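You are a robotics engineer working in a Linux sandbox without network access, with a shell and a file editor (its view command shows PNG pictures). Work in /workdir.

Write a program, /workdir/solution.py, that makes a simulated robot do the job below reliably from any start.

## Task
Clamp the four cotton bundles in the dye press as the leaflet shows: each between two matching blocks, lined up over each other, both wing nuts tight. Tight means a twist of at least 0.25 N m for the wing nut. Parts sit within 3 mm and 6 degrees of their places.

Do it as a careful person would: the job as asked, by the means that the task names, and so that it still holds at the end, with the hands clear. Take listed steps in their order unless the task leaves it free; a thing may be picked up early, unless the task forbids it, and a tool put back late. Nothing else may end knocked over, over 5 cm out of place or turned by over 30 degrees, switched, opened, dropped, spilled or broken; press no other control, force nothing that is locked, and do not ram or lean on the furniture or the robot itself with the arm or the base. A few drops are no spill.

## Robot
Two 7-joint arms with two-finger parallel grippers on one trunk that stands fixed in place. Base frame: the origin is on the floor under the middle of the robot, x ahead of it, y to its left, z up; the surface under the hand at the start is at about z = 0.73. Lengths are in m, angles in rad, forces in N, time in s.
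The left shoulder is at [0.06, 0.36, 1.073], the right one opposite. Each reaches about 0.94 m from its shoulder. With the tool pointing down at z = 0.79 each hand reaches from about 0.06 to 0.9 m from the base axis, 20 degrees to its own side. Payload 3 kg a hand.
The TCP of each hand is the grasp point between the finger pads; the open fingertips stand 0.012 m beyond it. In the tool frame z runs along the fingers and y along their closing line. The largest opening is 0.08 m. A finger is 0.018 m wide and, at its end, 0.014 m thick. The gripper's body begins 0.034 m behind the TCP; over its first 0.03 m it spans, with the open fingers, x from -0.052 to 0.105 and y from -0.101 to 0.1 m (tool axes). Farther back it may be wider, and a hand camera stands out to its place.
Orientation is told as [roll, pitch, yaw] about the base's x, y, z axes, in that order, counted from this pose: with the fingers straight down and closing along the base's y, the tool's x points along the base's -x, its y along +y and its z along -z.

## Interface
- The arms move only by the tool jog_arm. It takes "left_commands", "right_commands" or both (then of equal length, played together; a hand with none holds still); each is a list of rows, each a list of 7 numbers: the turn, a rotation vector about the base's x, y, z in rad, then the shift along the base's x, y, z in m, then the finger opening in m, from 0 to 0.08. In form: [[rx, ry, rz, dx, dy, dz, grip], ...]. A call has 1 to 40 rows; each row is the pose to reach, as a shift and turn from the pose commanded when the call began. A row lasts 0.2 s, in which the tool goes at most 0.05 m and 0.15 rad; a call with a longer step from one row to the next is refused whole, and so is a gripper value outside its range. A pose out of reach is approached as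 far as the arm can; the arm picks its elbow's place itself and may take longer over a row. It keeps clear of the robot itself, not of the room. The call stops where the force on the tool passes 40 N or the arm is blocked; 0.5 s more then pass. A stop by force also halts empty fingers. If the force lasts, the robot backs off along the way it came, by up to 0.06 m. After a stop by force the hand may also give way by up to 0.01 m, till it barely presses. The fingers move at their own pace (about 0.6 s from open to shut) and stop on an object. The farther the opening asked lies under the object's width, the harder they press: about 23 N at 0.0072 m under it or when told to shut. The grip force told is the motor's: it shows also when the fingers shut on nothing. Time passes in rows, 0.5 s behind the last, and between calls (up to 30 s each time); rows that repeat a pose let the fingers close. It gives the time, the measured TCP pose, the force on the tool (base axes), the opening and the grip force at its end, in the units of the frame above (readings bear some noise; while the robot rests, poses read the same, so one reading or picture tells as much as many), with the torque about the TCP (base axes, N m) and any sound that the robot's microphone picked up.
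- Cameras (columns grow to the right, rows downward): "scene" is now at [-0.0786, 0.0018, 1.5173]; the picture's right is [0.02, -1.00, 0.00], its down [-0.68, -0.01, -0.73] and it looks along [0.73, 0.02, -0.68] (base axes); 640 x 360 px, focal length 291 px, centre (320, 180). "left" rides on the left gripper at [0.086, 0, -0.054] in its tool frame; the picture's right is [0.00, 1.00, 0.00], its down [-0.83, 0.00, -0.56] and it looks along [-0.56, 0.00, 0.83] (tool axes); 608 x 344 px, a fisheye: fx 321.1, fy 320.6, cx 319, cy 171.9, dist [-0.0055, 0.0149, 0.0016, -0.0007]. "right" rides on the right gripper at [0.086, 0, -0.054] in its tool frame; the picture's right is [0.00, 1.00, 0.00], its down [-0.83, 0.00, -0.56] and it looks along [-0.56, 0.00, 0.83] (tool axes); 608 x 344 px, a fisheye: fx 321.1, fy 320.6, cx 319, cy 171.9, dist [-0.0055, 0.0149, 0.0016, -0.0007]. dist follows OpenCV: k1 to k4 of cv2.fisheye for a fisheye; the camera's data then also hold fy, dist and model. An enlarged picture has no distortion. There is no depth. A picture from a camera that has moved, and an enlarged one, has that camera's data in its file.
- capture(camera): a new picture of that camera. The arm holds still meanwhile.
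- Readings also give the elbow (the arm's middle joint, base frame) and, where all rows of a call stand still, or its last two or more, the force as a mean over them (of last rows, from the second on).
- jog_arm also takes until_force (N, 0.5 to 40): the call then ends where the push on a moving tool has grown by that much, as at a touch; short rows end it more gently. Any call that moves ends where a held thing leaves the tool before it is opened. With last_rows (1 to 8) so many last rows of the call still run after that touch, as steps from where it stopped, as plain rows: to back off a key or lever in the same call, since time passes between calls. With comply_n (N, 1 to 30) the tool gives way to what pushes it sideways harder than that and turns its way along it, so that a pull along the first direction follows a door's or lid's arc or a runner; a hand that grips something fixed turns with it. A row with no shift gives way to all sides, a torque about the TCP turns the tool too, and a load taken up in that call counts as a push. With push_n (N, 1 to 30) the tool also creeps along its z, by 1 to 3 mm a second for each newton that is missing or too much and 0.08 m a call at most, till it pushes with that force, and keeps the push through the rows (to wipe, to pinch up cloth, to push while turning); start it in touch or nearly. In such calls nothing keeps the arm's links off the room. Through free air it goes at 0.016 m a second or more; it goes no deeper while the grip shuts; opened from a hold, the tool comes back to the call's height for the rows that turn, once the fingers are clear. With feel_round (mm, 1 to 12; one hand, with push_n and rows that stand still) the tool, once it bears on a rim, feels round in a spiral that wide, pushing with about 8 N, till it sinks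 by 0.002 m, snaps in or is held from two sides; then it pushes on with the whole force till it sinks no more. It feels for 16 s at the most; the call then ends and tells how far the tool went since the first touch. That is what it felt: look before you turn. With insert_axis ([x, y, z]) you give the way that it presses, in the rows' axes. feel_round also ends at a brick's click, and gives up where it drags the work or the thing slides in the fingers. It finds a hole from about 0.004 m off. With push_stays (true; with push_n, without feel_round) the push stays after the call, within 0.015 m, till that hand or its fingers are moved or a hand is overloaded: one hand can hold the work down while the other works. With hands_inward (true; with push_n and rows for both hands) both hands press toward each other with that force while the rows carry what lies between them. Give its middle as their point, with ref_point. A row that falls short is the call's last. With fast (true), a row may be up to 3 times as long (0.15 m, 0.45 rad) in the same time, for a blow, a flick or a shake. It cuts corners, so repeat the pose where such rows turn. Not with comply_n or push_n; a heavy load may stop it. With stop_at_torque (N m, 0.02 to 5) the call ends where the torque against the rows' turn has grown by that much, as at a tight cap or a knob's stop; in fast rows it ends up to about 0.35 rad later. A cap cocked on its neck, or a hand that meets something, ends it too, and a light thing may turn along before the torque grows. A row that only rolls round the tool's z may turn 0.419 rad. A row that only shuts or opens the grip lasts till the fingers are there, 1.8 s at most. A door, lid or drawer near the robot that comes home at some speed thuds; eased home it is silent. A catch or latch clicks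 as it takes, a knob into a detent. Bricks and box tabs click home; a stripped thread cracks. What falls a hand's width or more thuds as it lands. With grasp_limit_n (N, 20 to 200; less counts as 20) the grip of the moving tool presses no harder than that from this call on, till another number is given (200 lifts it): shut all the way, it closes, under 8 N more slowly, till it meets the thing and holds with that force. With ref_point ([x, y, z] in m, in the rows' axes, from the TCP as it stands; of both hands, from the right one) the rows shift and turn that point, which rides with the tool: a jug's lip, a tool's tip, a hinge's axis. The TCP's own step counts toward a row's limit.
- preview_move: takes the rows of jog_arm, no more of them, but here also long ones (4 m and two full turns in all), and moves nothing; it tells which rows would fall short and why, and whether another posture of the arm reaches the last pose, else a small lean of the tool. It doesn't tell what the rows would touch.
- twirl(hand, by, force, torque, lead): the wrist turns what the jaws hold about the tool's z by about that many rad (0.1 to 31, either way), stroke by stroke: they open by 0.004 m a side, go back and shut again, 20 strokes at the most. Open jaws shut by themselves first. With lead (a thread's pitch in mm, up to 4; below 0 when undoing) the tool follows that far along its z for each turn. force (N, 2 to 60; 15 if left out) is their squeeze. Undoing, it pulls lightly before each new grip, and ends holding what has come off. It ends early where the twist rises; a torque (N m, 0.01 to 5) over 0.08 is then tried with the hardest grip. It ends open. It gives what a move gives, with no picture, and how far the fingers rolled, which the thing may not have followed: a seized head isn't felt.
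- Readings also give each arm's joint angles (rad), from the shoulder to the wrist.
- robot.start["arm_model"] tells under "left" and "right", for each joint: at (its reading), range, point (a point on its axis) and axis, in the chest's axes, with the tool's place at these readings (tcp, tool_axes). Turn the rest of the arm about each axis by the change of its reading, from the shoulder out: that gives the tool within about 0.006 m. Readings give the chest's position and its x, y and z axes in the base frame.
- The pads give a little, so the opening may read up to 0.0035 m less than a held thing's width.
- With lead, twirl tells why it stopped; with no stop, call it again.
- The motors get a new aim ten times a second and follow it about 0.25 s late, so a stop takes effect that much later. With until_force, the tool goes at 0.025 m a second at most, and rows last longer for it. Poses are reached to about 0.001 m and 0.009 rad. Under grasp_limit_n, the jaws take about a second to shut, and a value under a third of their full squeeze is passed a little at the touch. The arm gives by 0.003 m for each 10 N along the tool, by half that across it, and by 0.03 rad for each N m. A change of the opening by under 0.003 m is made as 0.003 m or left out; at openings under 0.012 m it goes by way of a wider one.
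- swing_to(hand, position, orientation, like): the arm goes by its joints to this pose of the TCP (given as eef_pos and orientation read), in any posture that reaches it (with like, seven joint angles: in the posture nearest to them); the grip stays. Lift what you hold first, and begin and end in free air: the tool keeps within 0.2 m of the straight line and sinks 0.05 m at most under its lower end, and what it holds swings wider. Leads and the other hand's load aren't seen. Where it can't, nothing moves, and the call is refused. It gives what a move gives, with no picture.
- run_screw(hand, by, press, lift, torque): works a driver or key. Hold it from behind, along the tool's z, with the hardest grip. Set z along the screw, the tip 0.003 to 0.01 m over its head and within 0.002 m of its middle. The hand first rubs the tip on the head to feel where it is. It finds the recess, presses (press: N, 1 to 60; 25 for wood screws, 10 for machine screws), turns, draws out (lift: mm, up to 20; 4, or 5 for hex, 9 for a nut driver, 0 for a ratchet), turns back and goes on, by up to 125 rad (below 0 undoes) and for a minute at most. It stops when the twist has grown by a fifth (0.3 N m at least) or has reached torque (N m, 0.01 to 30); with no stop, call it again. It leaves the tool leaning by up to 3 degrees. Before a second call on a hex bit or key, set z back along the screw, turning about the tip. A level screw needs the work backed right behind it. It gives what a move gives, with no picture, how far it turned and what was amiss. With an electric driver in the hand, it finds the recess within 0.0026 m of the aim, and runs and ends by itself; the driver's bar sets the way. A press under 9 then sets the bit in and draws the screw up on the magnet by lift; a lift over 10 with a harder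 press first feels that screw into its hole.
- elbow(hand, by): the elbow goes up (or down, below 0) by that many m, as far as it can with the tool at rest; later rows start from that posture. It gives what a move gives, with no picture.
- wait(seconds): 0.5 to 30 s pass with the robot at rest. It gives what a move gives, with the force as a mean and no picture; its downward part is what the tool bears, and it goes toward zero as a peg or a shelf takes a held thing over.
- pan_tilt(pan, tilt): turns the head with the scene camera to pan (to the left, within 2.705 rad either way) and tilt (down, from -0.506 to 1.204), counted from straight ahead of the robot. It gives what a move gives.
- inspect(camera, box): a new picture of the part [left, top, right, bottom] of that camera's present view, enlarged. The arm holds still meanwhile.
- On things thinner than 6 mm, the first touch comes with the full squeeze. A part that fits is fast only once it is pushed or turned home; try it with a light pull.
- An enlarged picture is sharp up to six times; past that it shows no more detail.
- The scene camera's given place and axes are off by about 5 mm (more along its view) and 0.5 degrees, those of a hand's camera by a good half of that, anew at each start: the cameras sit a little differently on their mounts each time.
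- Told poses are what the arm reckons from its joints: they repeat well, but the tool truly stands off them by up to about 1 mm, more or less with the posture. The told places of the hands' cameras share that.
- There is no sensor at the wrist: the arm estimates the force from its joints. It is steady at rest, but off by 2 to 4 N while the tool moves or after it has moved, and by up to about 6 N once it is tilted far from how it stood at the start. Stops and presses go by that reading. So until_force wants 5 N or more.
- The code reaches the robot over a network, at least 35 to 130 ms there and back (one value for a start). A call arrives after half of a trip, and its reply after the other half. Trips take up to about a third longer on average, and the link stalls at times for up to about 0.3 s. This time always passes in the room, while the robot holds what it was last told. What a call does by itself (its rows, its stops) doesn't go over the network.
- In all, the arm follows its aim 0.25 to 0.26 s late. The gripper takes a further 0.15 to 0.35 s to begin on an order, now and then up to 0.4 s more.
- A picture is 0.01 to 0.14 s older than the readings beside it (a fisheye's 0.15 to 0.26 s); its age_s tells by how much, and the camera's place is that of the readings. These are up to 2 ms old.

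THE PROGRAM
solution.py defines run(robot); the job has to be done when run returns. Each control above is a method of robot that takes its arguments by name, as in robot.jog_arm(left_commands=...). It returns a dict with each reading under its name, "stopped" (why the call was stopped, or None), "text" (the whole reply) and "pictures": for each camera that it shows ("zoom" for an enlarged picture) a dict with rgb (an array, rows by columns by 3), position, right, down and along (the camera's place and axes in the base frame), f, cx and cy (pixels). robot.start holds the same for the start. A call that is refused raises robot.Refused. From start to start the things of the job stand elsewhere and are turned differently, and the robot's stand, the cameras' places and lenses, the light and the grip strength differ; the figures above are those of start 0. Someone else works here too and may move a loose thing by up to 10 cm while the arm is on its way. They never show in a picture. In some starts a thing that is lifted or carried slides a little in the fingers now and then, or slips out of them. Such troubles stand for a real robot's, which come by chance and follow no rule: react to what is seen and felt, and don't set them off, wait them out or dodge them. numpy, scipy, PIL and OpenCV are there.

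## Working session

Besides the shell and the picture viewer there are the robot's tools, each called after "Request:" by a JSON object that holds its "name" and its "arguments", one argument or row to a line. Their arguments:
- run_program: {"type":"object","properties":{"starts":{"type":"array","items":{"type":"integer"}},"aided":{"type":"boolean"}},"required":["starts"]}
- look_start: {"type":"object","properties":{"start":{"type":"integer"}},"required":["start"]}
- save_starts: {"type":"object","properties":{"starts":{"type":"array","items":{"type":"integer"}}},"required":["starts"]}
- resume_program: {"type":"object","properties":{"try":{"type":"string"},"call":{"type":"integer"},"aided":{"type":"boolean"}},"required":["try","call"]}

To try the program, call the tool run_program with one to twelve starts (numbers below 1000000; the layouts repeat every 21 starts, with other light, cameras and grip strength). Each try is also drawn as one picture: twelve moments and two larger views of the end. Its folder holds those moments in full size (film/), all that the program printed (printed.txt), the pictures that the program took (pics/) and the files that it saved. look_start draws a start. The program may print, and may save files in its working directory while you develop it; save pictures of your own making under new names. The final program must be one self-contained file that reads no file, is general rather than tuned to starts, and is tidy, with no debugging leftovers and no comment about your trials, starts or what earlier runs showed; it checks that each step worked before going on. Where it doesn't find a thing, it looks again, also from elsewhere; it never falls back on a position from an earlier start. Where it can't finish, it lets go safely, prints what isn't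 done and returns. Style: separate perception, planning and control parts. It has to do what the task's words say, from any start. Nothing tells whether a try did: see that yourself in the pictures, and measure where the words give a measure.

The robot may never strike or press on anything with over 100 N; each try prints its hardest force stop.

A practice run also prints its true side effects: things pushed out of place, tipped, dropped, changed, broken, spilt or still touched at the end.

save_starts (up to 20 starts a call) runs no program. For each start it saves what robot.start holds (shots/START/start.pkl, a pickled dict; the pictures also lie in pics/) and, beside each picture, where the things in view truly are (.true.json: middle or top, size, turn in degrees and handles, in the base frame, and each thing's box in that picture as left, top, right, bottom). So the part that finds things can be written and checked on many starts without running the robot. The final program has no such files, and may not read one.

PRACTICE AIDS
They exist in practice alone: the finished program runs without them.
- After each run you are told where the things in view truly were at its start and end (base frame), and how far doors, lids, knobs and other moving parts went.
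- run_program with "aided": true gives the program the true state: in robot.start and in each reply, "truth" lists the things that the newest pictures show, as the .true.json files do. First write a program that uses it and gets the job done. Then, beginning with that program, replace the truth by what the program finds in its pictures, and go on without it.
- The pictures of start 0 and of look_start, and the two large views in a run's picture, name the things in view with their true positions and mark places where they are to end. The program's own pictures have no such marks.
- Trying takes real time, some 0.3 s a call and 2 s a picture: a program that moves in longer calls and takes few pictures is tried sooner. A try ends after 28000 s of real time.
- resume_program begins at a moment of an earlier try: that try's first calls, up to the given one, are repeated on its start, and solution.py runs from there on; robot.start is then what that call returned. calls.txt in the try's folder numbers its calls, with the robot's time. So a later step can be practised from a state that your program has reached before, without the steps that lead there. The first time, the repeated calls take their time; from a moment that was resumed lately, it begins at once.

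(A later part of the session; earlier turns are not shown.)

Request:
{"name": "run_program", "arguments": {
  "starts": [147,149,150,151,153,154,155,156,158,159,160,178],
  "aided": true
}}

```text
start 147: the program ran to its end; ended at 1173 s after 718 calls; force stops 0; side effects: none; picture: runs/075_start147/film.png
truly, at the start (base frame, m): press base middle [0.794, 0.054, 0.817], turned 177.0 degrees; middle board middle [0.841, 0.314, 0.745], turned -91.0 degrees; clamp bar middle [0.829, -0.286, 0.746], turned -91.0 degrees; triangle block middle [0.654, 0.267, 0.746], turned -91.0 degrees; triangle block middle [0.742, 0.185, 0.746], turned -121.0 degrees; cotton bundle middle [0.635, -0.222, 0.748], turned -97.0 degrees; hexagon block middle [0.744, 0.421, 0.746], turned -66.0 degrees; hexagon block middle [0.652, 0.345, 0.746], turned -96.0 degrees; cotton bundle middle [0.633, -0.321, 0.748], turned -93.0 degrees; round block middle [0.74, 0.265, 0.746], turned -41.0 degrees; round block middle [0.649, 0.189, 0.746], turned -71.0 degrees; cotton bundle middle [0.73, -0.223, 0.748], turned -89.0 degrees; square block middle [0.654, 0.423, 0.746], turned -16.0 degrees; square block middle [0.742, 0.343, 0.746], turned -46.0 degrees; cotton bundle middle [0.728, -0.323, 0.748], turned -85.0 degrees; thick washer middle [0.702, -0.024, 0.743], turned 9.0 degrees
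truly, at the end (base frame, m): press base middle [0.728, -0.019, 0.817], turned -87.0 degrees; middle board middle [0.729, -0.019, 0.813], turned -87.0 degrees; clamp bar middle [0.729, -0.019, 0.868], turned -87.0 degrees; triangle block middle [0.73, 0.023, 0.767], turned -88.0 degrees; triangle block middle [0.724, 0.026, 0.8], turned 33.0 degrees; cotton bundle middle [0.731, -0.061, 0.784], turned -87.0 degrees; hexagon block middle [0.73, -0.061, 0.8], turned -87.0 degrees; hexagon block middle [0.73, -0.062, 0.767], turned -88.0 degrees; cotton bundle middle [0.731, -0.061, 0.838], turned -87.0 degrees; round block middle [0.727, 0.022, 0.855], turned -38.0 degrees; round block middle [0.727, 0.023, 0.822], turned -68.0 degrees; cotton bundle middle [0.726, 0.022, 0.784], turned -87.0 degrees; square block middle [0.731, -0.062, 0.854], turned 4.0 degrees; square block middle [0.731, -0.061, 0.821], turned -87.0 degrees; cotton bundle middle [0.726, 0.023, 0.838], turned -87.0 degrees; thick washer middle [0.723, 0.088, 0.88], turned 11.0 degrees
UNDONE [] 18
cpu 68

start 149: the program ran to its end; ended at 1264 s after 768 calls; force stops 0; side effects: none; picture: runs/075_start149/film.png
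truly, at the start (base frame, m): press base middle [0.864, 0.025, 0.817], turned -90.0 degrees; middle board middle [0.923, 0.325, 0.745], turned -90.0 degrees; clamp bar middle [0.924, -0.275, 0.746], turned -90.0 degrees; triangle block middle [0.737, 0.273, 0.746], turned -90.0 degrees; triangle block middle [0.827, 0.194, 0.746], turned -120.0 degrees; cotton bundle middle [0.729, -0.216, 0.748], turned -96.0 degrees; hexagon block middle [0.823, 0.43, 0.746], turned -65.0 degrees; hexagon block middle [0.733, 0.351, 0.746], turned -95.0 degrees; cotton bundle middle [0.73, -0.316, 0.748], turned -92.0 degrees; round block middle [0.823, 0.274, 0.746], turned -40.0 degrees; round block middle [0.733, 0.195, 0.746], turned -70.0 degrees; cotton bundle middle [0.824, -0.215, 0.748], turned -88.0 degrees; square block middle [0.733, 0.429, 0.746], turned -15.0 degrees; square block middle [0.823, 0.352, 0.746], turned -45.0 degrees; cotton bundle middle [0.825, -0.315, 0.748], turned -84.0 degrees; thick washer middle [0.677, 0.165, 0.743], turned 100.0 degrees
truly, at the end (base frame, m): press base middle [0.731, -0.002, 0.817], turned -90.0 degrees; middle board middle [0.732, -0.001, 0.813], turned -90.0 degrees; clamp bar middle [0.732, -0.002, 0.868], turned -91.0 degrees; triangle block middle [0.736, 0.04, 0.767], turned -90.0 degrees; triangle block middle [0.736, 0.04, 0.8], turned -90.0 degrees; cotton bundle middle [0.731, 0.039, 0.784], turned -90.0 degrees; hexagon block middle [0.732, -0.043, 0.8], turned -90.0 degrees; hexagon block middle [0.731, -0.043, 0.767], turned -91.0 degrees; cotton bundle middle [0.731, -0.043, 0.784], turned -90.0 degrees; round block middle [0.733, 0.04, 0.855], turned -40.0 degrees; round block middle [0.732, 0.041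, 0.822], turned -85.0 degrees; cotton bundle middle [0.732, -0.044, 0.838], turned -91.0 degrees; square block middle [0.732, -0.043, 0.821], turned 0.0 degrees; square block middle [0.731, -0.044, 0.854], turned 0.0 degrees; cotton bundle middle [0.732, 0.04, 0.838], turned -90.0 degrees; thick washer middle [0.732, 0.106, 0.88], turned 100.0 degrees
UNDONE [] 18
cpu 80

start 150: the program ran to its end; ended at 1201 s after 766 calls; force stops 0; side effects: none; picture: runs/075_start150/film.png
truly, at the start (base frame, m): press base middle [0.777, -0.035, 0.817], turned -90.0 degrees; middle board middle [0.837, 0.265, 0.745], turned -90.0 degrees; clamp bar middle [0.836, -0.335, 0.746], turned -90.0 degrees; triangle block middle [0.651, 0.214, 0.746], turned -90.0 degrees; triangle block middle [0.74, 0.134, 0.746], turned -120.0 degrees; cotton bundle middle [0.641, -0.275, 0.748], turned -96.0 degrees; hexagon block middle [0.737, 0.37, 0.746], turned -65.0 degrees; hexagon block middle [0.647, 0.292, 0.746], turned -95.0 degrees; cotton bundle middle [0.641, -0.375, 0.748], turned -92.0 degrees; round block middle [0.737, 0.214, 0.746], turned -40.0 degrees; round block middle [0.647, 0.136, 0.746], turned -70.0 degrees; cotton bundle middle [0.736, -0.275, 0.748], turned -88.0 degrees; square block middle [0.647, 0.37, 0.746], turned -15.0 degrees; square block middle [0.737, 0.292, 0.746], turned -45.0 degrees; cotton bundle middle [0.736, -0.375, 0.748], turned -84.0 degrees; thick washer middle [0.687, -0.13, 0.743], turned 24.0 degrees
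truly, at the end (base frame, m): press base middle [0.714, -0.028, 0.817], turned -89.0 degrees; middle board middle [0.713, -0.029, 0.813], turned -89.0 degrees; clamp bar middle [0.715, -0.028, 0.868], turned -89.0 degrees; triangle block middle [0.718, 0.013, 0.767], turned -89.0 degrees; triangle block middle [0.718, 0.014, 0.8], turned -90.0 degrees; cotton bundle middle [0.715, -0.071, 0.784], turned -90.0 degrees; hexagon block middle [0.714, -0.07, 0.8], turned -89.0 degrees; hexagon block middle [0.714, -0.07, 0.767], turned -89.0 degrees; cotton bundle middle [0.713, 0.014, 0.838], turned -89.0 degrees; round block middle [0.713, 0.013, 0.855], turned -40.0 degrees; round block middle [0.713, 0.013, 0.822], turned -68.0 degrees; cotton bundle middle [0.714, 0.014, 0.784], turned -89.0 degrees; square block middle [0.714, -0.07, 0.822], turned 1.0 degrees; square block middle [0.714, -0.07, 0.854], turned -89.0 degrees; cotton bundle middle [0.715, -0.071, 0.838], turned -89.0 degrees; thick washer middle [0.713, 0.08, 0.88], turned 20.0 degrees
Looking again: stopped in row 5 (right hand): the held thing left the tool; the commanded pose is now the measured one
Looking again: stopped in row 4 (right hand): the held thing left the tool; the commanded pose is now the measured one
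Looking again: stopped in row 4 (left hand): the held thing left the tool; the commanded pose is now the measured one
UNDONE [] 18
cpu 66

start 151: the program ran to its end; ended at 1371 s after 848 calls; force stops 0; side effects: none; picture: runs/075_start151/film.png
truly, at the start (base frame, m): press base middle [0.83, -0.04, 0.817], turned -90.0 degrees; middle board middle [0.888, 0.26, 0.745], turned -90.0 degrees; clamp bar middle [0.891, -0.34, 0.746], turned -90.0 degrees; triangle block middle [0.702, 0.209, 0.746], turned -90.0 degrees; triangle block middle [0.792, 0.129, 0.746], turned -120.0 degrees; cotton bundle middle [0.696, -0.281, 0.748], turned -96.0 degrees; hexagon block middle [0.788, 0.365, 0.746], turned -65.0 degrees; hexagon block middle [0.698, 0.287, 0.746], turned -95.0 degrees; cotton bundle middle [0.696, -0.381, 0.748], turned -92.0 degrees; round block middle [0.788, 0.209, 0.746], turned -40.0 degrees; round block middle [0.699, 0.131, 0.746], turned -70.0 degrees; cotton bundle middle [0.791, -0.28, 0.748], turned -88.0 degrees; square block middle [0.698, 0.365, 0.746], turned -15.0 degrees; square block middle [0.788, 0.287, 0.746], turned -45.0 degrees; cotton bundle middle [0.791, -0.38, 0.748], turned -84.0 degrees; thick washer middle [0.698, 0.011, 0.743], turned 71.0 degrees
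truly, at the end (base frame, m): press base middle [0.713, -0.031, 0.817], turned -88.0 degrees; middle board middle [0.714, -0.03, 0.813], turned -88.0 degrees; clamp bar middle [0.714, -0.032, 0.868], turned -88.0 degrees; triangle block middle [0.717, 0.011, 0.767], turned -89.0 degrees; triangle block middle [0.711, 0.008, 0.8], turned 151.0 degrees; cotton bundle middle [0.715, -0.073, 0.784], turned -88.0 degrees; hexagon block middle [0.716, -0.073, 0.8], turned -88.0 degrees; hexagon block middle [0.716, -0.072, 0.767], turned -88.0 degrees; cotton bundle middle [0.713, 0.012, 0.838], turned -88.0 degrees; round block middle [0.714, 0.012, 0.822], turned -38.0 degrees; round block middle [0.713, 0.01, 0.855], turned -68.0 degrees; cotton bundle middle [0.712, 0.011, 0.784], turned -88.0 degrees; square block middle [0.716, -0.073, 0.854], turned 2.0 degrees; square block middle [0.716, -0.071, 0.821], turned -88.0 degrees; cotton bundle middle [0.716, -0.074, 0.838], turned -88.0 degrees; thick washer middle [0.71, 0.077, 0.88], turned 75.0 degrees
Looking again: what the cotton bundle is to lie on has been moved
UNDONE [] 18
cpu 82

start 153: the program ran to its end; ended at 1819 s after 1098 calls; force stops 0; side effects: none; picture: runs/075_start153/film.png
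truly, at the start (base frame, m): press base middle [0.872, -0.006, 0.817], turned -90.0 degrees; middle board middle [0.934, 0.294, 0.745], turned -90.0 degrees; clamp bar middle [0.93, -0.306, 0.746], turned -90.0 degrees; triangle block middle [0.747, 0.244, 0.746], turned -90.0 degrees; triangle block middle [0.836, 0.164, 0.746], turned -120.0 degrees; cotton bundle middle [0.735, -0.245, 0.748], turned -96.0 degrees; hexagon block middle [0.834, 0.4, 0.746], turned -65.0 degrees; hexagon block middle [0.744, 0.322, 0.746], turned -95.0 degrees; cotton bundle middle [0.734, -0.345, 0.748], turned -92.0 degrees; round block middle [0.833, 0.244, 0.746], turned -40.0 degrees; round block middle [0.743, 0.166, 0.746], turned -70.0 degrees; cotton bundle middle [0.83, -0.245, 0.748], turned -88.0 degrees; square block middle [0.744, 0.4, 0.746], turned -15.0 degrees; square block middle [0.834, 0.322, 0.746], turned -45.0 degrees; cotton bundle middle [0.829, -0.345, 0.748], turned -84.0 degrees; thick washer middle [0.781, -0.061, 0.743], turned -144.0 degrees
truly, at the end (base frame, m): press base middle [0.735, 0.014, 0.817], turned -93.0 degrees; middle board middle [0.736, 0.014, 0.813], turned -92.0 degrees; clamp bar middle [0.736, 0.014, 0.868], turned -92.0 degrees; triangle block middle [0.742, 0.055, 0.767], turned -92.0 degrees; triangle block middle [0.741, 0.055, 0.8], turned -92.0 degrees; cotton bundle middle [0.734, -0.028, 0.838], turned -92.0 degrees; hexagon block middle [0.734, -0.027, 0.8], turned -93.0 degrees; hexagon block middle [0.734, -0.028, 0.767], turned -92.0 degrees; cotton bundle middle [0.739, 0.055, 0.784], turned -92.0 degrees; round block middle [0.738, 0.057, 0.822], turned -43.0 degrees; round block middle [0.738, 0.057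, 0.854], turned -73.0 degrees; cotton bundle middle [0.738, 0.056, 0.838], turned -92.0 degrees; square block middle [0.735, -0.027, 0.821], turned -2.0 degrees; square block middle [0.734, -0.027, 0.854], turned -92.0 degrees; cotton bundle middle [0.735, -0.029, 0.784], turned -93.0 degrees; thick washer middle [0.74, 0.122, 0.879], turned -68.0 degrees
Looking again: stopped in row 5 (right hand): the held thing left the tool; the commanded pose is now the measured one
Looking again: the press isn't where it was
Looking again: what the cotton bundle is to lie on has been moved
Looking again: the fingers met something beside the cotton bundle
UNDONE [] 18
cpu 116

start 154: the program ran to its end; ended at 1154 s after 710 calls; force stops 0; side effects: none; picture: runs/075_start154/film.png
truly, at the start (base frame, m): press base middle [0.778, -0.004, 0.817], turned -89.0 degrees; middle board middle [0.831, 0.298, 0.745], turned -89.0 degrees; clamp bar middle [0.845, -0.302, 0.746], turned -89.0 degrees; triangle block middle [0.646, 0.243, 0.746], turned -89.0 degrees; triangle block middle [0.737, 0.165, 0.746], turned -119.0 degrees; cotton bundle middle [0.648, -0.247, 0.748], turned -95.0 degrees; hexagon block middle [0.728, 0.4, 0.746], turned -64.0 degrees; hexagon block middle [0.64, 0.32, 0.746], turned -94.0 degrees; cotton bundle middle [0.651, -0.347, 0.748], turned -91.0 degrees; round block middle [0.732, 0.245, 0.746], turned -39.0 degrees; round block middle [0.644, 0.164, 0.746], turned -69.0 degrees; cotton bundle middle [0.743, -0.244, 0.748], turned -87.0 degrees; square block middle [0.638, 0.398, 0.746], turned -14.0 degrees; square block middle [0.73, 0.322, 0.746], turned -44.0 degrees; cotton bundle middle [0.746, -0.344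, 0.748], turned -83.0 degrees; thick washer middle [0.625, 0.063, 0.743], turned 145.0 degrees
truly, at the end (base frame, m): press base middle [0.733, 0.002, 0.817], turned -90.0 degrees; middle board middle [0.733, 0.003, 0.813], turned -89.0 degrees; clamp bar middle [0.734, 0.003, 0.868], turned -90.0 degrees; triangle block middle [0.737, 0.044, 0.767], turned -89.0 degrees; triangle block middle [0.738, 0.043, 0.8], turned -90.0 degrees; cotton bundle middle [0.733, -0.04, 0.784], turned -90.0 degrees; hexagon block middle [0.734, -0.04, 0.8], turned -90.0 degrees; hexagon block middle [0.734, -0.039, 0.767], turned -89.0 degrees; cotton bundle middle [0.733, 0.044, 0.838], turned -90.0 degrees; round block middle [0.732, 0.044, 0.855], turned -38.0 degrees; round block middle [0.732, 0.045, 0.822], turned -68.0 degrees; cotton bundle middle [0.733, 0.044, 0.784], turned -89.0 degrees; square block middle [0.734, -0.04, 0.822], turned 2.0 degrees; square block middle [0.734, -0.039, 0.854], turned 1.0 degrees; cotton bundle middle [0.734, -0.04, 0.838], turned -90.0 degrees; thick washer middle [0.733, 0.11, 0.88], turned 145.0 degrees
Looking again: the wing nut isn't where it was expected
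UNDONE [] 18
cpu 65

start 155: the program ran to its end; ended at 1158 s after 740 calls; force stops 0; side effects: none; picture: runs/075_start155/film.png
truly, at the start (base frame, m): press base middle [0.717, -0.037, 0.817], turned -89.0 degrees; middle board middle [0.774, 0.264, 0.745], turned -89.0 degrees; clamp bar middle [0.78, -0.336, 0.746], turned -89.0 degrees; triangle block middle [0.588, 0.211, 0.746], turned -89.0 degrees; triangle block middle [0.679, 0.132, 0.746], turned -119.0 degrees; cotton bundle middle [0.585, -0.278, 0.748], turned -95.0 degrees; hexagon block middle [0.673, 0.368, 0.746], turned -64.0 degrees; hexagon block middle [0.584, 0.289, 0.746], turned -94.0 degrees; cotton bundle middle [0.586, -0.378, 0.748], turned -91.0 degrees; round block middle [0.675, 0.212, 0.746], turned -39.0 degrees; round block middle [0.585, 0.133, 0.746], turned -69.0 degrees; cotton bundle middle [0.68, -0.277, 0.748], turned -87.0 degrees; square block middle [0.583, 0.367, 0.746], turned -14.0 degrees; square block middle [0.674, 0.29, 0.746], turned -44.0 degrees; cotton bundle middle [0.681, -0.377, 0.748], turned -83.0 degrees; thick washer middle [0.538, -0.18, 0.743], turned -136.0 degrees
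truly, at the end (base frame, m): press base middle [0.717, -0.036, 0.817], turned -90.0 degrees; middle board middle [0.718, -0.036, 0.813], turned -90.0 degrees; clamp bar middle [0.718, -0.036, 0.868], turned -90.0 degrees; triangle block middle [0.721, 0.005, 0.767], turned -90.0 degrees; triangle block middle [0.716, 0.009, 0.8], turned 30.0 degrees; cotton bundle middle [0.718, -0.078, 0.784], turned -89.0 degrees; hexagon block middle [0.719, -0.079, 0.8], turned -90.0 degrees; hexagon block middle [0.718, -0.078, 0.767], turned -149.0 degrees; cotton bundle middle [0.718, -0.079, 0.838], turned -90.0 degrees; round block middle [0.718, 0.005, 0.855], turned -39.0 degrees; round block middle [0.718, 0.007, 0.822], turned -69.0 degrees; cotton bundle middle [0.718, 0.006, 0.784], turned -90.0 degrees; square block middle [0.719, -0.077, 0.821], turned 1.0 degrees; square block middle [0.718, -0.079, 0.854], turned -90.0 degrees; cotton bundle middle [0.718, 0.006, 0.838], turned -90.0 degrees; thick washer middle [0.719, -0.144, 0.879], turned -116.0 degrees
Looking again: the hexagon block isn't where it was expected
Looking again: what the cotton bundle is to lie on has been moved
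UNDONE [] 18
cpu 43

start 156: the program ran to its end; ended at 1214 s after 724 calls; force stops 0; side effects: none; picture: runs/075_start156/film.png
truly, at the start (base frame, m): press base middle [0.79, 0.024, 0.817], turned 174.0 degrees; middle board middle [0.827, 0.294, 0.745], turned -89.0 degrees; clamp bar middle [0.838, -0.306, 0.746], turned -89.0 degrees; triangle block middle [0.642, 0.24, 0.746], turned -89.0 degrees; triangle block middle [0.733, 0.161, 0.746], turned -119.0 degrees; cotton bundle middle [0.642, -0.249, 0.748], turned -95.0 degrees; hexagon block middle [0.726, 0.397, 0.746], turned -64.0 degrees; hexagon block middle [0.637, 0.318, 0.746], turned -94.0 degrees; cotton bundle middle [0.644, -0.349, 0.748], turned -91.0 degrees; round block middle [0.728, 0.241, 0.746], turned -39.0 degrees; round block middle [0.64, 0.162, 0.746], turned -69.0 degrees; cotton bundle middle [0.737, -0.248, 0.748], turned -87.0 degrees; square block middle [0.636, 0.396, 0.746], turned -14.0 degrees; square block middle [0.727, 0.319, 0.746], turned -44.0 degrees; cotton bundle middle [0.739, -0.348, 0.748], turned -83.0 degrees; thick washer middle [0.69, -0.085, 0.743], turned -38.0 degrees
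truly, at the end (base frame, m): press base middle [0.719, -0.032, 0.817], turned -86.0 degrees; middle board middle [0.72, -0.031, 0.813], turned -86.0 degrees; clamp bar middle [0.72, -0.031, 0.868], turned -86.0 degrees; triangle block middle [0.72, 0.01, 0.767], turned -86.0 degrees; triangle block middle [0.715, 0.012, 0.8], turned 34.0 degrees; cotton bundle middle [0.723, -0.074, 0.784], turned -86.0 degrees; hexagon block middle [0.723, -0.073, 0.8], turned -86.0 degrees; hexagon block middle [0.723, -0.074, 0.767], turned -85.0 degrees; cotton bundle middle [0.717, 0.01, 0.838], turned -86.0 degrees; round block middle [0.716, 0.01, 0.855], turned -35.0 degrees; round block middle [0.717, 0.01, 0.822], turned -64.0 degrees; cotton bundle middle [0.716, 0.01, 0.784], turned -86.0 degrees; square block middle [0.722, -0.073, 0.854], turned 5.0 degrees; square block middle [0.723, -0.073, 0.821], turned -86.0 degrees; cotton bundle middle [0.723, -0.075, 0.838], turned -86.0 degrees; thick washer middle [0.712, 0.076, 0.88], turned -34.0 degrees
Looking again: stopped in row 5 (left hand): the held thing left the tool; the commanded pose is now the measured one
Looking again: the cotton bundle isn't where it was expected
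UNDONE [] 18
cpu 68

start 158: the program ran to its end; ended at 1000 s after 634 calls; force stops 0; side effects: none; picture: runs/075_start158/film.png
truly, at the start (base frame, m): press base middle [0.731, 0.015, 0.817], turned -90.0 degrees; middle board middle [0.791, 0.315, 0.745], turned -90.0 degrees; clamp bar middle [0.791, -0.285, 0.746], turned -90.0 degrees; triangle block middle [0.605, 0.265, 0.746], turned -90.0 degrees; triangle block middle [0.695, 0.185, 0.746], turned -120.0 degrees; cotton bundle middle [0.596, -0.224, 0.748], turned -96.0 degrees; hexagon block middle [0.692, 0.42, 0.746], turned -65.0 degrees; hexagon block middle [0.601, 0.343, 0.746], turned -95.0 degrees; cotton bundle middle [0.596, -0.324, 0.748], turned -92.0 degrees; round block middle [0.691, 0.264, 0.746], turned -40.0 degrees; round block middle [0.601, 0.187, 0.746], turned -70.0 degrees; cotton bundle middle [0.691, -0.225, 0.748], turned -88.0 degrees; square block middle [0.602, 0.421, 0.746], turned -15.0 degrees; square block middle [0.691, 0.342, 0.746], turned -45.0 degrees; cotton bundle middle [0.691, -0.325, 0.748], turned -84.0 degrees; thick washer middle [0.517, 0.029, 0.743], turned -152.0 degrees
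truly, at the end (base frame, m): press base middle [0.73, 0.016, 0.817], turned -90.0 degrees; middle board middle [0.731, 0.016, 0.813], turned -90.0 degrees; clamp bar middle [0.731, 0.016, 0.868], turned -90.0 degrees; triangle block middle [0.734, 0.057, 0.767], turned -90.0 degrees; triangle block middle [0.727, 0.061, 0.8], turned 30.0 degrees; cotton bundle middle [0.73, -0.026, 0.784], turned -90.0 degrees; hexagon block middle [0.729, -0.026, 0.8], turned -90.0 degrees; hexagon block middle [0.729, -0.026, 0.767], turned -90.0 degrees; cotton bundle middle [0.732, -0.028, 0.838], turned -90.0 degrees; round block middle [0.731, 0.057, 0.855], turned -40.0 degrees; round block middle [0.732, 0.059, 0.822], turned -70.0 degrees; cotton bundle middle [0.73, 0.058, 0.784], turned -90.0 degrees; square block middle [0.732, -0.026, 0.822], turned 0.0 degrees; square block middle [0.73, -0.027, 0.855], turned 0.0 degrees; cotton bundle middle [0.731, 0.058, 0.838], turned -90.0 degrees; thick washer middle [0.731, 0.124, 0.879], turned -150.0 degrees
UNDONE [] 18
cpu 44

start 159: the program ran to its end; ended at 1143 s after 699 calls; force stops 0; side effects: none; picture: runs/075_start159/film.png
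truly, at the start (base frame, m): press base middle [0.732, -0.064, 0.817], turned -91.0 degrees; middle board middle [0.797, 0.235, 0.745], turned -91.0 degrees; clamp bar middle [0.787, -0.365, 0.746], turned -91.0 degrees; triangle block middle [0.61, 0.187, 0.746], turned -91.0 degrees; triangle block middle [0.698, 0.105, 0.746], turned -121.0 degrees; cotton bundle middle [0.593, -0.302, 0.748], turned -97.0 degrees; hexagon block middle [0.699, 0.341, 0.746], turned -66.0 degrees; hexagon block middle [0.608, 0.265, 0.746], turned -96.0 degrees; cotton bundle middle [0.591, -0.402, 0.748], turned -93.0 degrees; round block middle [0.696, 0.185, 0.746], turned -41.0 degrees; round block middle [0.605, 0.109, 0.746], turned -71.0 degrees; cotton bundle middle [0.688, -0.304, 0.748], turned -89.0 degrees; square block middle [0.609, 0.343, 0.746], turned -16.0 degrees; square block middle [0.698, 0.263, 0.746], turned -46.0 degrees; cotton bundle middle [0.686, -0.404, 0.748], turned -85.0 degrees; thick washer middle [0.545, -0.19, 0.743], turned 62.0 degrees
truly, at the end (base frame, m): press base middle [0.711, -0.031, 0.817], turned -92.0 degrees; middle board middle [0.711, -0.031, 0.813], turned -92.0 degrees; clamp bar middle [0.71, -0.032, 0.868], turned -92.0 degrees; triangle block middle [0.717, 0.011, 0.8], turned -92.0 degrees; triangle block middle [0.716, 0.01, 0.767], turned -91.0 degrees; cotton bundle middle [0.709, -0.073, 0.784], turned -91.0 degrees; hexagon block middle [0.71, -0.073, 0.8], turned -92.0 degrees; hexagon block middle [0.709, -0.073, 0.767], turned -91.0 degrees; cotton bundle middle [0.712, 0.012, 0.838], turned -91.0 degrees; round block middle [0.712, 0.012, 0.855], turned -43.0 degrees; round block middle [0.713, 0.011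, 0.822], turned -72.0 degrees; cotton bundle middle [0.712, 0.011, 0.784], turned -92.0 degrees; square block middle [0.71, -0.073, 0.822], turned -2.0 degrees; square block middle [0.709, -0.073, 0.855], turned -2.0 degrees; cotton bundle middle [0.709, -0.073, 0.838], turned -92.0 degrees; thick washer middle [0.707, -0.14, 0.879], turned 60.0 degrees
UNDONE [] 18
cpu 60

start 160: the program ran to its end; ended at 1378 s after 859 calls; force stops 0; side effects: none; picture: runs/075_start160/film.png
truly, at the start (base frame, m): press base middle [0.828, -0.014, 0.817], turned -89.0 degrees; middle board middle [0.883, 0.287, 0.745], turned -89.0 degrees; clamp bar middle [0.893, -0.313, 0.746], turned -89.0 degrees; triangle block middle [0.698, 0.232, 0.746], turned -89.0 degrees; triangle block middle [0.788, 0.154, 0.746], turned -119.0 degrees; cotton bundle middle [0.697, -0.257, 0.748], turned -95.0 degrees; hexagon block middle [0.781, 0.39, 0.746], turned -64.0 degrees; hexagon block middle [0.692, 0.31, 0.746], turned -94.0 degrees; cotton bundle middle [0.698, -0.357, 0.748], turned -91.0 degrees; round block middle [0.784, 0.234, 0.746], turned -39.0 degrees; round block middle [0.695, 0.154, 0.746], turned -69.0 degrees; cotton bundle middle [0.792, -0.255, 0.748], turned -87.0 degrees; square block middle [0.691, 0.388, 0.746], turned -14.0 degrees; square block middle [0.782, 0.312, 0.746], turned -44.0 degrees; cotton bundle middle [0.793, -0.355, 0.748], turned -83.0 degrees; thick washer middle [0.71, 0.039, 0.743], turned -32.0 degrees
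truly, at the end (base frame, m): press base middle [0.704, -0.047, 0.817], turned -92.0 degrees; middle board middle [0.704, -0.046, 0.813], turned -92.0 degrees; clamp bar middle [0.704, -0.047, 0.868], turned -92.0 degrees; triangle block middle [0.709, -0.005, 0.767], turned -92.0 degrees; triangle block middle [0.71, -0.004, 0.8], turned -92.0 degrees; cotton bundle middle [0.706, -0.005, 0.784], turned -92.0 degrees; hexagon block middle [0.702, -0.088, 0.8], turned -92.0 degrees; hexagon block middle [0.702, -0.089, 0.767], turned -92.0 degrees; cotton bundle middle [0.707, -0.004, 0.838], turned -92.0 degrees; round block middle [0.706, -0.005, 0.855], turned -41.0 degrees; round block middle [0.707, -0.005, 0.822], turned -71.0 degrees; cotton bundle middle [0.702, -0.089, 0.784], turned -92.0 degrees; square block middle [0.702, -0.088, 0.854], turned -2.0 degrees; square block middle [0.704, -0.088, 0.822], turned -2.0 degrees; cotton bundle middle [0.702, -0.089, 0.838], turned -92.0 degrees; thick washer middle [0.708, 0.061, 0.88], turned -53.0 degrees
Looking again: what the cotton bundle is to lie on has been moved
Looking again: the clamp bar has slipped in the fingers
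Looking again: stopped in row 7 (right hand): the held thing left the tool; the commanded pose is now the measured one
UNDONE [] 18
cpu 76

start 178: the program ran to its end; ended at 1264 s after 751 calls; force stops 0; side effects: none; picture: runs/075_start178/film.png
truly, at the start (base frame, m): press base middle [0.791, -0.106, 0.817], turned 84.0 degrees; middle board middle [0.844, 0.217, 0.745], turned -90.0 degrees; clamp bar middle [0.922, -0.44, 0.746], turned 87.0 degrees; triangle block middle [0.658, 0.166, 0.746], turned -90.0 degrees; triangle block middle [0.748, 0.086, 0.746], turned -120.0 degrees; cotton bundle middle [0.65, -0.323, 0.748], turned -96.0 degrees; hexagon block middle [0.744, 0.322, 0.746], turned -65.0 degrees; hexagon block middle [0.654, 0.244, 0.746], turned -95.0 degrees; cotton bundle middle [0.65, -0.423, 0.748], turned -92.0 degrees; round block middle [0.745, 0.166, 0.746], turned -40.0 degrees; round block middle [0.655, 0.088, 0.746], turned -70.0 degrees; cotton bundle middle [0.745, -0.323, 0.748], turned -88.0 degrees; square block middle [0.654, 0.322, 0.746], turned -15.0 degrees; square block middle [0.744, 0.244, 0.746], turned -45.0 degrees; cotton bundle middle [0.745, -0.423, 0.748], turned -84.0 degrees; thick washer middle [0.589, 0.038, 0.743], turned 81.0 degrees
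truly, at the end (base frame, m): press base middle [0.745, -0.026, 0.817], turned 92.0 degrees; middle board middle [0.746, -0.025, 0.813], turned 92.0 degrees; clamp bar middle [0.745, -0.027, 0.868], turned 92.0 degrees; triangle block middle [0.75, -0.071, 0.8], turned -149.0 degrees; triangle block middle [0.748, -0.071, 0.767], turned -148.0 degrees; cotton bundle middle [0.743, 0.016, 0.784], turned -88.0 degrees; hexagon block middle [0.744, 0.015, 0.8], turned -28.0 degrees; hexagon block middle [0.744, 0.016, 0.767], turned -88.0 degrees; cotton bundle middle [0.743, 0.015, 0.838], turned -88.0 degrees; round block middle [0.746, -0.067, 0.855], turned -38.0 degrees; round block middle [0.747, -0.066, 0.822], turned -23.0 degrees; cotton bundle middle [0.747, -0.068, 0.784], turned -89.0 degrees; square block middle [0.744, 0.017, 0.822], turned 2.0 degrees; square block middle [0.743, 0.017, 0.854], turned 2.0 degrees; cotton bundle middle [0.746, -0.068, 0.838], turned -88.0 degrees; thick washer middle [0.741, 0.081, 0.879], turned 82.0 degrees
Looking again: the cotton bundle isn't where it was expected
UNDONE [] 18
cpu 58
```

```bash
cd /workdir && python3 dev/judge.py 'runs/075*' 2>&1 | cut -c1-250; cat dev/judge.py | head -60
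```

```text
runs/075_start147 | 16 | worst 168.1 mm | ('thick washer', (0.108, 0.879)) | turn 1
runs/075_start149 | 15 | worst 2.1 mm | ('round block', (-0.042, 0.8545)) | turn 1
runs/075_start150 | 16 | worst 132.2 mm | ('thick washer', (0.108, 0.879)) | turn 1
runs/075_start151 | 15 | worst 2.7 mm | ('round block', (-0.042, 0.8215)) | turn 1
runs/075_start153 | 16 | worst 139.5 mm | ('thick washer', (0.108, 0.879)) | turn 1 | 452 triangle block (-0.042, 0.8) [1. 2. 0.] | 452 hexagon block (0.042, 0.8) [-0.  3.  0.]
runs/075_start154 | 15 | worst 1.5 mm | ('square block', (0.042, 0.8545)) | turn 2
runs/075_start155 | 15 | worst 2.3 mm | ('square block', (0.042, 0.8215)) | turn 1
runs/075_start156 | 16 | worst 307.1 mm | ('thick washer', (0.108, 0.879)) | turn 1
runs/075_start158 | 15 | worst 2.8 mm | ('cotton bundle', (0.042, 0.838)) | turn 0
runs/075_start159 | 15 | worst 1.4 mm | ('clamp bar', (0, 0.868)) | turn 1
runs/075_start160 | 15 | worst 1.8 mm | ('cotton bundle', (-0.042, 0.838)) | turn 0
runs/075_start178 | 15 | worst 2.1 mm | ('round block', (-0.042, 0.8215)) | turn 1
"""judge aided dev runs from the recorded truth; lists moves of stacked parts too"""
import sys,glob,pickle,numpy as np
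def recs(folder):
    f=open(folder+'/rec.pkl','rb'); yield 0,pickle.load(f); n=0
    while True:
        try: r=pickle.load(f)
        except Exception: return
        n+=1
        if not isinstance(r[2],str): yield n,r[2]
def things(t): return t['things'] if isinstance(t,dict) else t
def centre(t):
    c=np.array(t['centre'],float); a=np.radians(t.get('yaw') or 0)
    return c-0.0039*np.array([-np.sin(a),np.cos(a),0])*(t['name']=='triangle block')
PL={'triangle block':([(-.042,.767),(-.042,.8)],120),'hexagon block':([(.042,.767),(.042,.8)],60),'round block':([(-.042,.8215),(-.042,.8545)],0),
    'square block':([(.042,.8215),(.042,.8545)],90),'cotton bundle':([(x,z) for x in (-.042,.042) for z in (.784,.838)],90),'middle board':([(0,.813)],360),'clamp bar':([(0,.868)],180),
    'thick washer':([(-.108,.879),(.108,.879)],0)}
def errors(T,press):
    a=np.radians(press['yaw']); R=np.array([[np.cos(a),np.sin(a)],[-np.sin(a),np.cos(a)]]); out={}
    for t in T:
        if t['name'] not in PL or 'centre' not in t: continue
        ps,sym=PL[t['name']]; c=centre(t); l=np.r_[R@(c-press['centre'])[:2],c[2]]
        k=min(ps,key=lambda p:np.linalg.norm(l-(p[0],0,p[1]))); e=(l-(k[0],0,k[1]))*1000
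        d=(((t.get('yaw') or 0)-press['yaw']+sym/2)%sym-sym/2) if sym else 0
        key=(t['name'],k)
        if key not in out or np.linalg.norm(e)<np.linalg.norm(out[key][0]): out[key]=(e,d)
    return out
for folder in sorted(sum((glob.glob(a) for a in sys.argv[1:]),[])):
    press=None; last={}; moves=[]
    for n,r in recs(folder):
        if not r.get('truth'): continue
        T=things(r['truth']); press=next((t for t in T if t['name']=='press base'),None)
        if not press: continue
        E=errors(T,press)
        for k,(e,d) in E.items():
            if k in last and np.linalg.norm(last[k][0])<2.5 and np.linalg.norm((e-last[k][0])[:2])>2.1 and abs(e[2])<3: moves.append(f'{n} {k[0]} {k[1]} {np.round(e-last[k][0])}')
        last.update(E)
    w=max(last,key=lambda k:np.linalg.norm(last[k][0]))
    print(folder,len(last),'worst %.1f mm'%np.linalg.norm(last[w][0]),w,'turn %.0f'%max(abs(d) for e,d in last.values()),*moves,sep=' | ')
```

```bash
cd /workdir && cat src/50_job.py
```

```text
# ======================================================================================
# The job
# ======================================================================================

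NUDGES = [(0, 0, 0), (0, 0, 0), (0.0012, 0, 0), (-0.0012, 0, 0), (0, 0.0012, 0), (0, -0.0012, 0)]
THREAD_PUSH = 8.0
NUT_OPENING = 0.05
TIGHT = 0.37  # N m: well over the twist asked
STALL = 0.58  # N m with the wrist's own friction: under what would turn the press on the mat
JUST_CLEAR = 0.0006  # a nut's height over its seat
MOST_SETBACKS, MOST_ACTIONS = 8, 30  # for one step of the leaflet


class Worker:
    """The robot at the bench: it moves its hands about and keeps track of where things are."""

    def __init__(self, robot):
        self.link = Link(robot)
        self.eyes = Eyes(self.link)
        self.arms = {hand: Arm(self.link, hand) for hand in HANDS}
        self.bench = Bench()

    def travel(self, hand, tool, opening=None):
        """Bring a hand to the pose over whatever is in the way, with the other one parked."""
        arm = self.arms[hand]
        for other in self.arms.values():
            if other is not arm or (arm.elbow_is_aside and not arm.load):
                other.park()
        arm.opening = arm.opening if opening is None else opening
        waypoints = route(hand, arm.aim, tool, max(arm.width, arm.opening), arm.load, self.bench.surroundings())
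        try:
            arm.move(*waypoints, step=0.045 if tilt_of(tool @ DOWN) < 0.3 else 0.02)
        except Trouble:
            if arm.load is None or arm.is_holding:
                self.bench.snags.append(tool)
            raise
        arm.steady()
        return arm

    def clear_hands(self):
        """Put back what is held, let go and park both arms."""
        self.link.come_to_rest()
        for arm in self.arms.values():
            if arm.load and arm.is_holding:
                with suppress(Trouble):
                    self.travel(arm.hand, raised(arm.load.taken_at, HOVER))
                    arm.feel(raised(arm.load.taken_at, 0.001))
            arm.load = None
            if arm.is_holding:
                arm.grip(arm.width + SPARE_OPENING + 0.003)
        for arm in self.arms.values():
            arm.park()

    def take_stock(self):
        self.clear_hands()
        if self.eyes.are_calibrated:
            self.review_press()
        else:
            self.get_bearings()
        self.seek_missing()

    def get_bearings(self):
        """Find the mat and the press, and calibrate all cameras on them."""
        mat = self.eyes.sight_mat()
        self.bench = Bench(mat.place)
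        self.seek_missing()
        if self.bench.press is None:
            raise Trouble("the press isn't in view")
        self.clear_hands()
        sights, pads = [self.eyes.sight_press("scene", self.bench.press)], []
        press = sights[0].place
        for hand in HANDS:
            for turn in (1.2, -0.4):
                self.travel(hand, lookout(hand, press[:3, 3], turn), MAX_OPENING)
                sights.append(self.eyes.sight_press(hand, press))
            pads.append(self.eyes.sight_pads(hand))
        either_way = [[sight.turned(yaw) for sight in sights] for yaw in (0, np.pi)]
        sights = max(either_way, key=lambda way: sum(sight.fit.support for sight in way))
        self.bench = Bench(*self.eyes.calibrate([mat, *sights, *pads]))

    def review_press(self):
        """Measure anew where the press stands and whether its uppermost parts are in place."""
        bench = self.bench
        hand = min(HANDS, key=lambda hand: norm((self.arms[hand].aim - bench.press)[:3, 3]))
        self.travel(hand, lookout(hand, bench.press[:3, 3], -0.4, height=0.38), MAX_OPENING)
        bench.press = find_press(self.eyes.look_at(hand, bench.press_body, margin=0.08), bench)
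        view = self.eyes.look_at(hand, bench.press_body)
        bench.press = follow_press(view, bench)
        check_tops(view, bench, 0.0005)

    def seek_missing(self):
        """Survey the bench with the scene camera, then with the hands' cameras while something is missing."""
        bench, wanted = self.bench, self.bench.missing
        self.clear_hands()
        self.eyes.survey("scene", bench)
        for turn, hand, aside in product((0, 1.4, 2.6), HANDS[::-1], (0.06, 0.33)):
            if not bench.missing or (BASE in wanted and BASE not in bench.missing):
                return
            log("missing", [kind.name for kind in bench.missing])
            spot = apply(bench.mat, (0.04 * (turn - 1.4), aside * SIDE[hand], 0))
            self.travel(hand, lookout(hand, spot, turn), MAX_OPENING)
            self.eyes.survey(hand, bench)
            if bench.missing and BASE not in wanted and turn and aside < 0.1:
                view = self.eyes.look_at(hand, bench.press_body)
                for stray in filter(None, (find_stray(view, kind, bench) for kind in bench.missing)):
                    bench.add(stray)


class Mover(Worker):
    """Picks parts up and moves them, and the press, about the bench."""

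    def take(self, transfer):
        hold, kind, bench = transfer.take, transfer.part.kind, self.bench
        lift = clearing_height(transfer.part, bench.press)
        arm = self.travel(hold.hand, raised(hold.tool, max(lift, viewing_height(kind))), hold.opening)
        bench.loose.remove(transfer.part)
        part = Part(kind, hold.pose)
        part.pose = find_again(self.eyes.look_at(arm.hand, part.body), part, bench.bodies())
        tool = unrolled(part.pose) @ hold.grip.tool
        arm.move(tool @ pose((0, 0, -kind.height - 0.003)))
        arm.feel(tool, creep=0)
        if norm((arm.tool - tool)[:3, 3]) > 0.003:
            raise Trouble(f"the fingers met something beside the {kind.name}")
        arm.seize(hold.grip.width, kind.name)
        view = self.eyes.look_at(arm.hand, part.body)
        part.pose = find_again(view, part, bench.bodies()[:1], 0.003)
        seeming = find_again(view, part, bench.bodies()[:1], 0.001, [UNSURE])
        arm.load = Load(kind, inv(view.tool) @ part.pose, inv(view.tool) @ seeming, tool)
        arm.move(raised(arm.aim, lift), step=0.02)
        return arm

    def relocate(self, transfer):
        put, kind = transfer.put, transfer.part.kind
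        arm = self.take(transfer)
        self.travel(arm.hand, raised(put.tool, HOVER))
        follow_load(self.eyes.look_at_load(arm), arm.load)
        sag = Part(kind, put.pose).bottom - Part(kind, put.tool @ arm.load.pose).bottom
        arm.move(raised(put.tool, sag + 0.02))
        arm.feel(raised(put.tool, sag))
        arm.release(put.opening, viewing_height(kind))
        part = Part(kind, settled(put.pose, self.bench.mat))
        view = self.eyes.look_at(arm.hand, part.body, margin=0.025)
        yaws = 0.4 * np.arange(-3, 4) if kind is NUT else (0,)  # a nut spins as it tips upright
        part.pose = find_again(view, part, self.bench.bodies(), 0.02, yaws=yaws)
        self.bench.loose.append(part)

    def drag(self, drag):
        part = drag.part
        arm = self.travel(drag.hand, raised(drag.path[0], HOVER), 0)
        self.bench.loose.remove(part)
        seen = find_again(self.eyes.look_at(arm.hand, part.body), part, self.bench.bodies())
        path = [seen @ inv(part.pose) @ tool for tool in drag.path]
        arm.move(raised(path[0], 2 * HOOK_DEPTH), step=0.02)
        arm.move(path[0], step=0.003)
        log("pressing", arm.force, (arm.tool - arm.aim)[:3, 3] * 1000)
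        arm.move(*path[1:], step=0.008)
        log("dragged", arm.force, (arm.tool - arm.aim)[:3, 3] * 1000)
        arm.move(raised(arm.aim, HOVER))
        self.seek_missing()

    def sweep(self, sweep):
        start, end = sweep.path[0], sweep.path[-1]
        arm = self.travel(sweep.hand, raised(start, HOVER), 0)
        self.bench.loose.remove(sweep.part)
        if not arm.feel(start):
            arm.feel(end, force=12, creep=0)
        log("swept", arm.force, (arm.tool - end)[:3, 3] * 1000)
        arm.move(raised(arm.aim, HOVER), step=0.02)
        self.seek_missing()

    def walk(self, walk):
        for stride in walk.strides:
            plan = stride.tool_path(self.bench.press, self.bench.stack)
            if plan is None:
                break
            hand, path = plan
            arm = self.travel(hand, raised(path[0], 0.06), ROD_OPENING)
            arm.move(path[0], step=0.02)
            arm.seize(2 * ROD_RADIUS, "rod")
            arm.move(raised(path[0], 0.01), step=0.004)
            log("lifted", arm.force, (arm.tool - arm.aim)[:3, 3] * 1000)
            arm.move(*[raised(frame, 0.01) for frame in path], step=0.01, turn_step=0.05)
            log("swung", arm.force, (arm.tool - arm.aim)[:3, 3] * 1000)
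            arm.move(path[-1], step=0.004)
            arm.release(ROD_OPENING, 0.06)
            self.bench.press = stride.poses(self.bench.press)[-1]
            self.review_press()
        self.seek_missing()


class Fitter(Mover):
    """Fits the parts into the press."""

    def mount(self, transfer, slack):
        """Fit a part; with more slack, the parts count as in place a little farther off."""
        step, bench, hand = transfer.step, self.bench, transfer.take.hand
        place = inv(bench.press) @ transfer.put.pose
        if step.kind in PLANKS:  # once it is held, it hides the press from the hand's camera
            self.travel(hand, raised(transfer.put.tool, entry_height(step) + 0.06), MAX_OPENING)
            view = self.eyes.look_at(hand, bench.press_body)
            bench.press = follow_press(view, bench)
            self.check_under(step, view, slack)
        arm = self.take(transfer)
        insert = self.start_nut if step.kind is NUT else self.lower
        if not any(insert(arm, step, self.line_up(arm, step, place, slack) @ pose(nudge) @ place) for nudge in NUDGES):
            raise Trouble(f"the {step.kind.name} doesn't go into its place")
        arm.release(transfer.put.opening, viewing_height(step.kind))
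        bench.stack.append(step)
        if step.kind is NUT:
            self.see_nut(arm, step)
            return
        view = self.eyes.look_at(hand, *(bench.placed(top).body for top in bench.tops), margin=0.02)
        check_tops(view, bench, slack)
        if step not in bench.stack and step.kind in bench.missing:
            raise Trouble(f"the {step.kind.name} didn't stay in its place")

    def check_under(self, step, view, slack, hiders=()):
        count = len(self.bench.stack)
        check_tops(view, self.bench, slack + 0.0005, hiders)
        if len(self.bench.stack) < count:
            raise Trouble(f"what the {step.kind.name} is to lie on has been moved")

    def line_up(self, arm, step, place, slack):
        """Bring the load over its place and check what it will cover; gives the pose of the press to aim by."""
        bench, load = self.bench, arm.load
        lift = clearing_height(bench.placed(step), bench.press)
        self.travel(arm.hand, load.tool_for(bench.press @ place, lift))
        view = self.eyes.look_at_load(arm, bench.press_body)
        follow_load(view, load)
        held, hand = Part(load.kind, view.tool @ load.pose), (hand_shape(arm.width), view.tool)
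        if step.kind in PLANKS:  # only the scene camera shows well where its holes are along the press
            view = self.eyes.look_at("scene", bench.press_body, held.body)
            view.shift(bench.press @ inv(follow_press(view, bench, hiders=[held.body, hand])))
            miss = inv(bench.press) @ (held.pose - find_again(view, held, [hand], 0.005))
            press, slack = bench.press @ pose((miss[0, 3], 0, 0)), slack + 0.0003
        else:
            press = bench.press = follow_press(view, bench, hiders=[held.body])
        self.check_under(step, view, slack, [held.body, hand])
        if landmark_of(step) is None:
            return press
        arm.move(load.tool_for(press @ place, min(lift, entry_height(step) + 0.012)))
        view = self.eyes.look_at_load(arm, (load.kind.shape, raised(press @ place, entry_height(step) - 0.01)))
        follow_load(view, load)
        return follow_press(view, bench, landmark_of(step), [(load.kind.shape, view.tool @ load.pose)])

    def height_over(self, arm, goal):
        return (arm.tool @ arm.load.pose - goal)[2, 3]

    def lower(self, arm, step, goal):
        """Lower the load to the goal; gives whether it got there."""
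        load = arm.load
        arm.move(load.tool_for(goal, entry_height(step) + 0.003))
        if step.kind in PLANKS:  # a rod's tip would tilt it in the fingers before any force is felt
            touched = arm.feel(load.tool_for(goal, entry_height(step) - 0.008), creep=0.011)
            if follow_load(self.eyes.look_at_load(arm), load) or touched:
                return False
        arm.feel(load.tool_for(goal, -0.0008), creep=0.009)
        log("lowered", self.height_over(arm, goal), arm.force)
        if self.height_over(arm, goal) > 0.002:
            follow_load(self.eyes.look_at_load(arm), load)
        return self.height_over(arm, goal) < 0.0025

    def start_nut(self, arm, step, seat):
        """Set the held nut on its rod and turn it under a push; gives whether it went on."""
        tip = raised(seat, entry_height(step))
        axis = tip[:3, 3]
        arm.move(arm.load.tool_for(tip, 0.004))
        arm.move(swung(arm.aim, axis, middle_yaw(arm.hand, axis) + 2.6 - yaw_and_lean(arm.hand, arm.aim)[0]))
        arm.feel(raised(arm.aim, -0.012), force=5, creep=0.012)
        log("nut set", self.height_over(arm, tip), arm.force)
        arm.turn(-5.2, axis, THREAD_PUSH)
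        log("nut turned", self.height_over(arm, tip), arm.force, arm.torque)
        if self.height_over(arm, tip) > -0.0035:
            follow_load(self.eyes.look_at_load(arm), arm.load)
        if self.height_over(arm, tip) < -0.0035:
            return True
        arm.turn(5.2, axis)
        return False

    def see_nut(self, arm, step):
        """The pose of the nut of that step; one that has come off is missing from then on."""
        seat = self.bench.placed(step)
        nut = find_nut(self.eyes.look_at(arm.hand, seat.body, margin=0.015), seat.pose)
        if nut is None:
            self.bench.stack.remove(step)
            raise Trouble("the wing nut isn't on its rod")
        return levelled(nut)

    def visit_nut(self, step):
        """Bring the open fingers over a nut; gives the arm and the nut's pose."""
        bench = self.bench
        axis = bench.placed(step).pose[:3, 3]
        hand = nearer_hand(axis)
        arm = self.travel(hand, tool_pose(axis + UP * 0.06, bearing(hand, axis)), NUT_OPENING)
        bench.press = follow_press(self.eyes.look_at(hand, bench.press_body), bench)
        nut = self.see_nut(arm, step)
        arm.move(raised(plan_stroke(hand, nut)[0], 0.03))
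        return arm, nut

    def reach_hub(self, arm, nut, angle):
        """Set the open fingers around a nut's hub; gives how much of the clockwise angle they can turn from there."""
        start, angle = plan_stroke(arm.hand, nut, angle)
        arm.move(pose((start - arm.aim)[:3, 3]) @ arm.aim)
        arm.turn(yaw_and_lean(arm.hand, start)[0] - yaw_and_lean(arm.hand, arm.aim)[0])
        arm.steady()
        return angle

    def push_on(self, arm, nut):
        """Turn a nut under a push, for it to take the thread."""
        angle = self.reach_hub(arm, nut, np.pi)
        arm.seize(2 * HUB_RADIUS, NUT.name)
        arm.turn(-angle, push=THREAD_PUSH)
        arm.grip(NUT_OPENING)

    def screw_down(self, step, height=-np.inf):
        """Turn a nut down in half turns, to that height over its seat or till it resists."""
        arm, nut = self.visit_nut(step)
        seat, last_seen = self.bench.placed(step).pose[2, 3], nut
        for count in range(1, 31):
            angle = min(np.pi, 2 * np.pi * (nut[2, 3] - seat - height) / THREAD_PITCH)
            if angle < 0.2:
                break
            angle = self.reach_hub(arm, nut, angle)
            log("wind", arm.hand, "%.2f %.2f" % ((nut[2, 3] - seat) * 1000, angle))
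            if arm.wind(angle, STALL):
                self.bench.clamping.append(step)
                break
            nut = screwed(nut, angle)
            if count % 3 == 0:
                seen = self.see_nut(arm, step)
                if seen[2, 3] > last_seen[2, 3] - 0.0006:
                    if seen[2, 3] - seat > 0.004:
                        self.push_on(arm, seen)
                    nut = seen = self.see_nut(arm, step)
                nut, last_seen = pose((*nut[:2, 3], (nut + seen)[2, 3] / 2), yaw_of(seen)), seen
        else:
            raise Trouble("the wing nut doesn't run down its thread")
        arm.move(raised(arm.aim, HOVER))

    def is_tight(self, step):
        """Try a nut in small steps; its twist is what falls away as the fingers open."""
        arm, nut = self.visit_nut(step)
        self.reach_hub(arm, nut, 1.0)
        idle = arm.torque
        arm.seize(2 * HUB_RADIUS, NUT.name)
        for angle in (0.24, 0.09, 0.09, 0.12, 0.12, 0.12):
            arm.turn(-angle)
            log("twist", "%.2f" % (arm.torque - idle))
            if arm.torque - idle > 1.2 * TIGHT:
                break
        torque = arm.torque
        arm.grip(NUT_OPENING)
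        twist = torque - (idle + arm.torque) / 2
        log("withstood", "%.2f" % twist)
        arm.move(raised(arm.aim, HOVER))
        return twist > TIGHT

    def tighten(self):
        """Bring one nut just over its washer, clamp with the other one and then with the first, and try both.

        The bar has to come down level and the clamping has to be brisk: a pile that is held only lightly creeps away.
        """
        bench, nuts = self.bench, [step for step in STEPS if step.kind is NUT]
        if not bench.clamping:
            self.screw_down(nuts[1], JUST_CLEAR)
        for _ in range(5):
            for step in nuts:
                if step not in bench.clamping:
                    self.screw_down(step)
            bench.clamping = [step for step in nuts if self.is_tight(step)]
            if bench.clamping == nuts:
                return
        raise Trouble("the wing nuts don't get tight")

    def sees_all_bundles(self):
        self.clear_hands()
        return shows_all_bundles(self.eyes.look_at("scene", self.bench.press_body), self.bench)


def work(fitter):
    """Work through the leaflet; after a trouble, look again and go on. Gives what isn't done."""
    setbacks, actions, mounts = Counter(), Counter(), Counter()
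    is_sure = False
    while True:
        stage = len(fitter.bench.stack)
        actions[stage] += 1
        if setbacks[stage] > MOST_SETBACKS or actions[stage] > MOST_ACTIONS:
            return [f"fitting a {step.kind.name}" for step in fitter.bench.to_do] + ["tightening the wing nuts"]
        try:
            if not is_sure:
                fitter.take_stock()
                is_sure = True
            log("STATE", fitter)
            if not fitter.bench.to_do:
                fitter.tighten()
                return [] if fitter.sees_all_bundles() else ["clamping a bundle that has left the press"]
            action = next_action(fitter.bench)
            log("ACTION", action)
            if action is None:
                fitter.bench.loose.clear()
                raise Trouble(f"no way to get the {fitter.bench.to_do[0].kind.name} to its place")
            if isinstance(action, Walk):
                fitter.walk(action)
            elif isinstance(action, Drag):
                fitter.drag(action)
            elif isinstance(action, Sweep):
                fitter.sweep(action)
            elif action.step is None:
                fitter.relocate(action)
            else:
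                mounts[action.step] += 1
                fitter.mount(action, slack=0.0003 * (mounts[action.step] - 1))
        except (Trouble, ValueError, cv2.error) as trouble:  # the last two from a view with nothing to measure
            print(f"Looking again: {trouble}")
            log("TROUBLE", trouble, "" if isinstance(trouble, Trouble) else traceback.format_exc()[-200:])
            setbacks[stage] += 1
            is_sure = False


def run(robot):
    fitter = Fitter(robot)
    try:
        undone = work(fitter)
    finally:
        with suppress(Trouble):
            fitter.clear_hands()
    if undone:
        print(f"Not done: {', '.join(undone)}.")
    else:
        print("Done: the bundles are clamped and both wing nuts are tight.")
```

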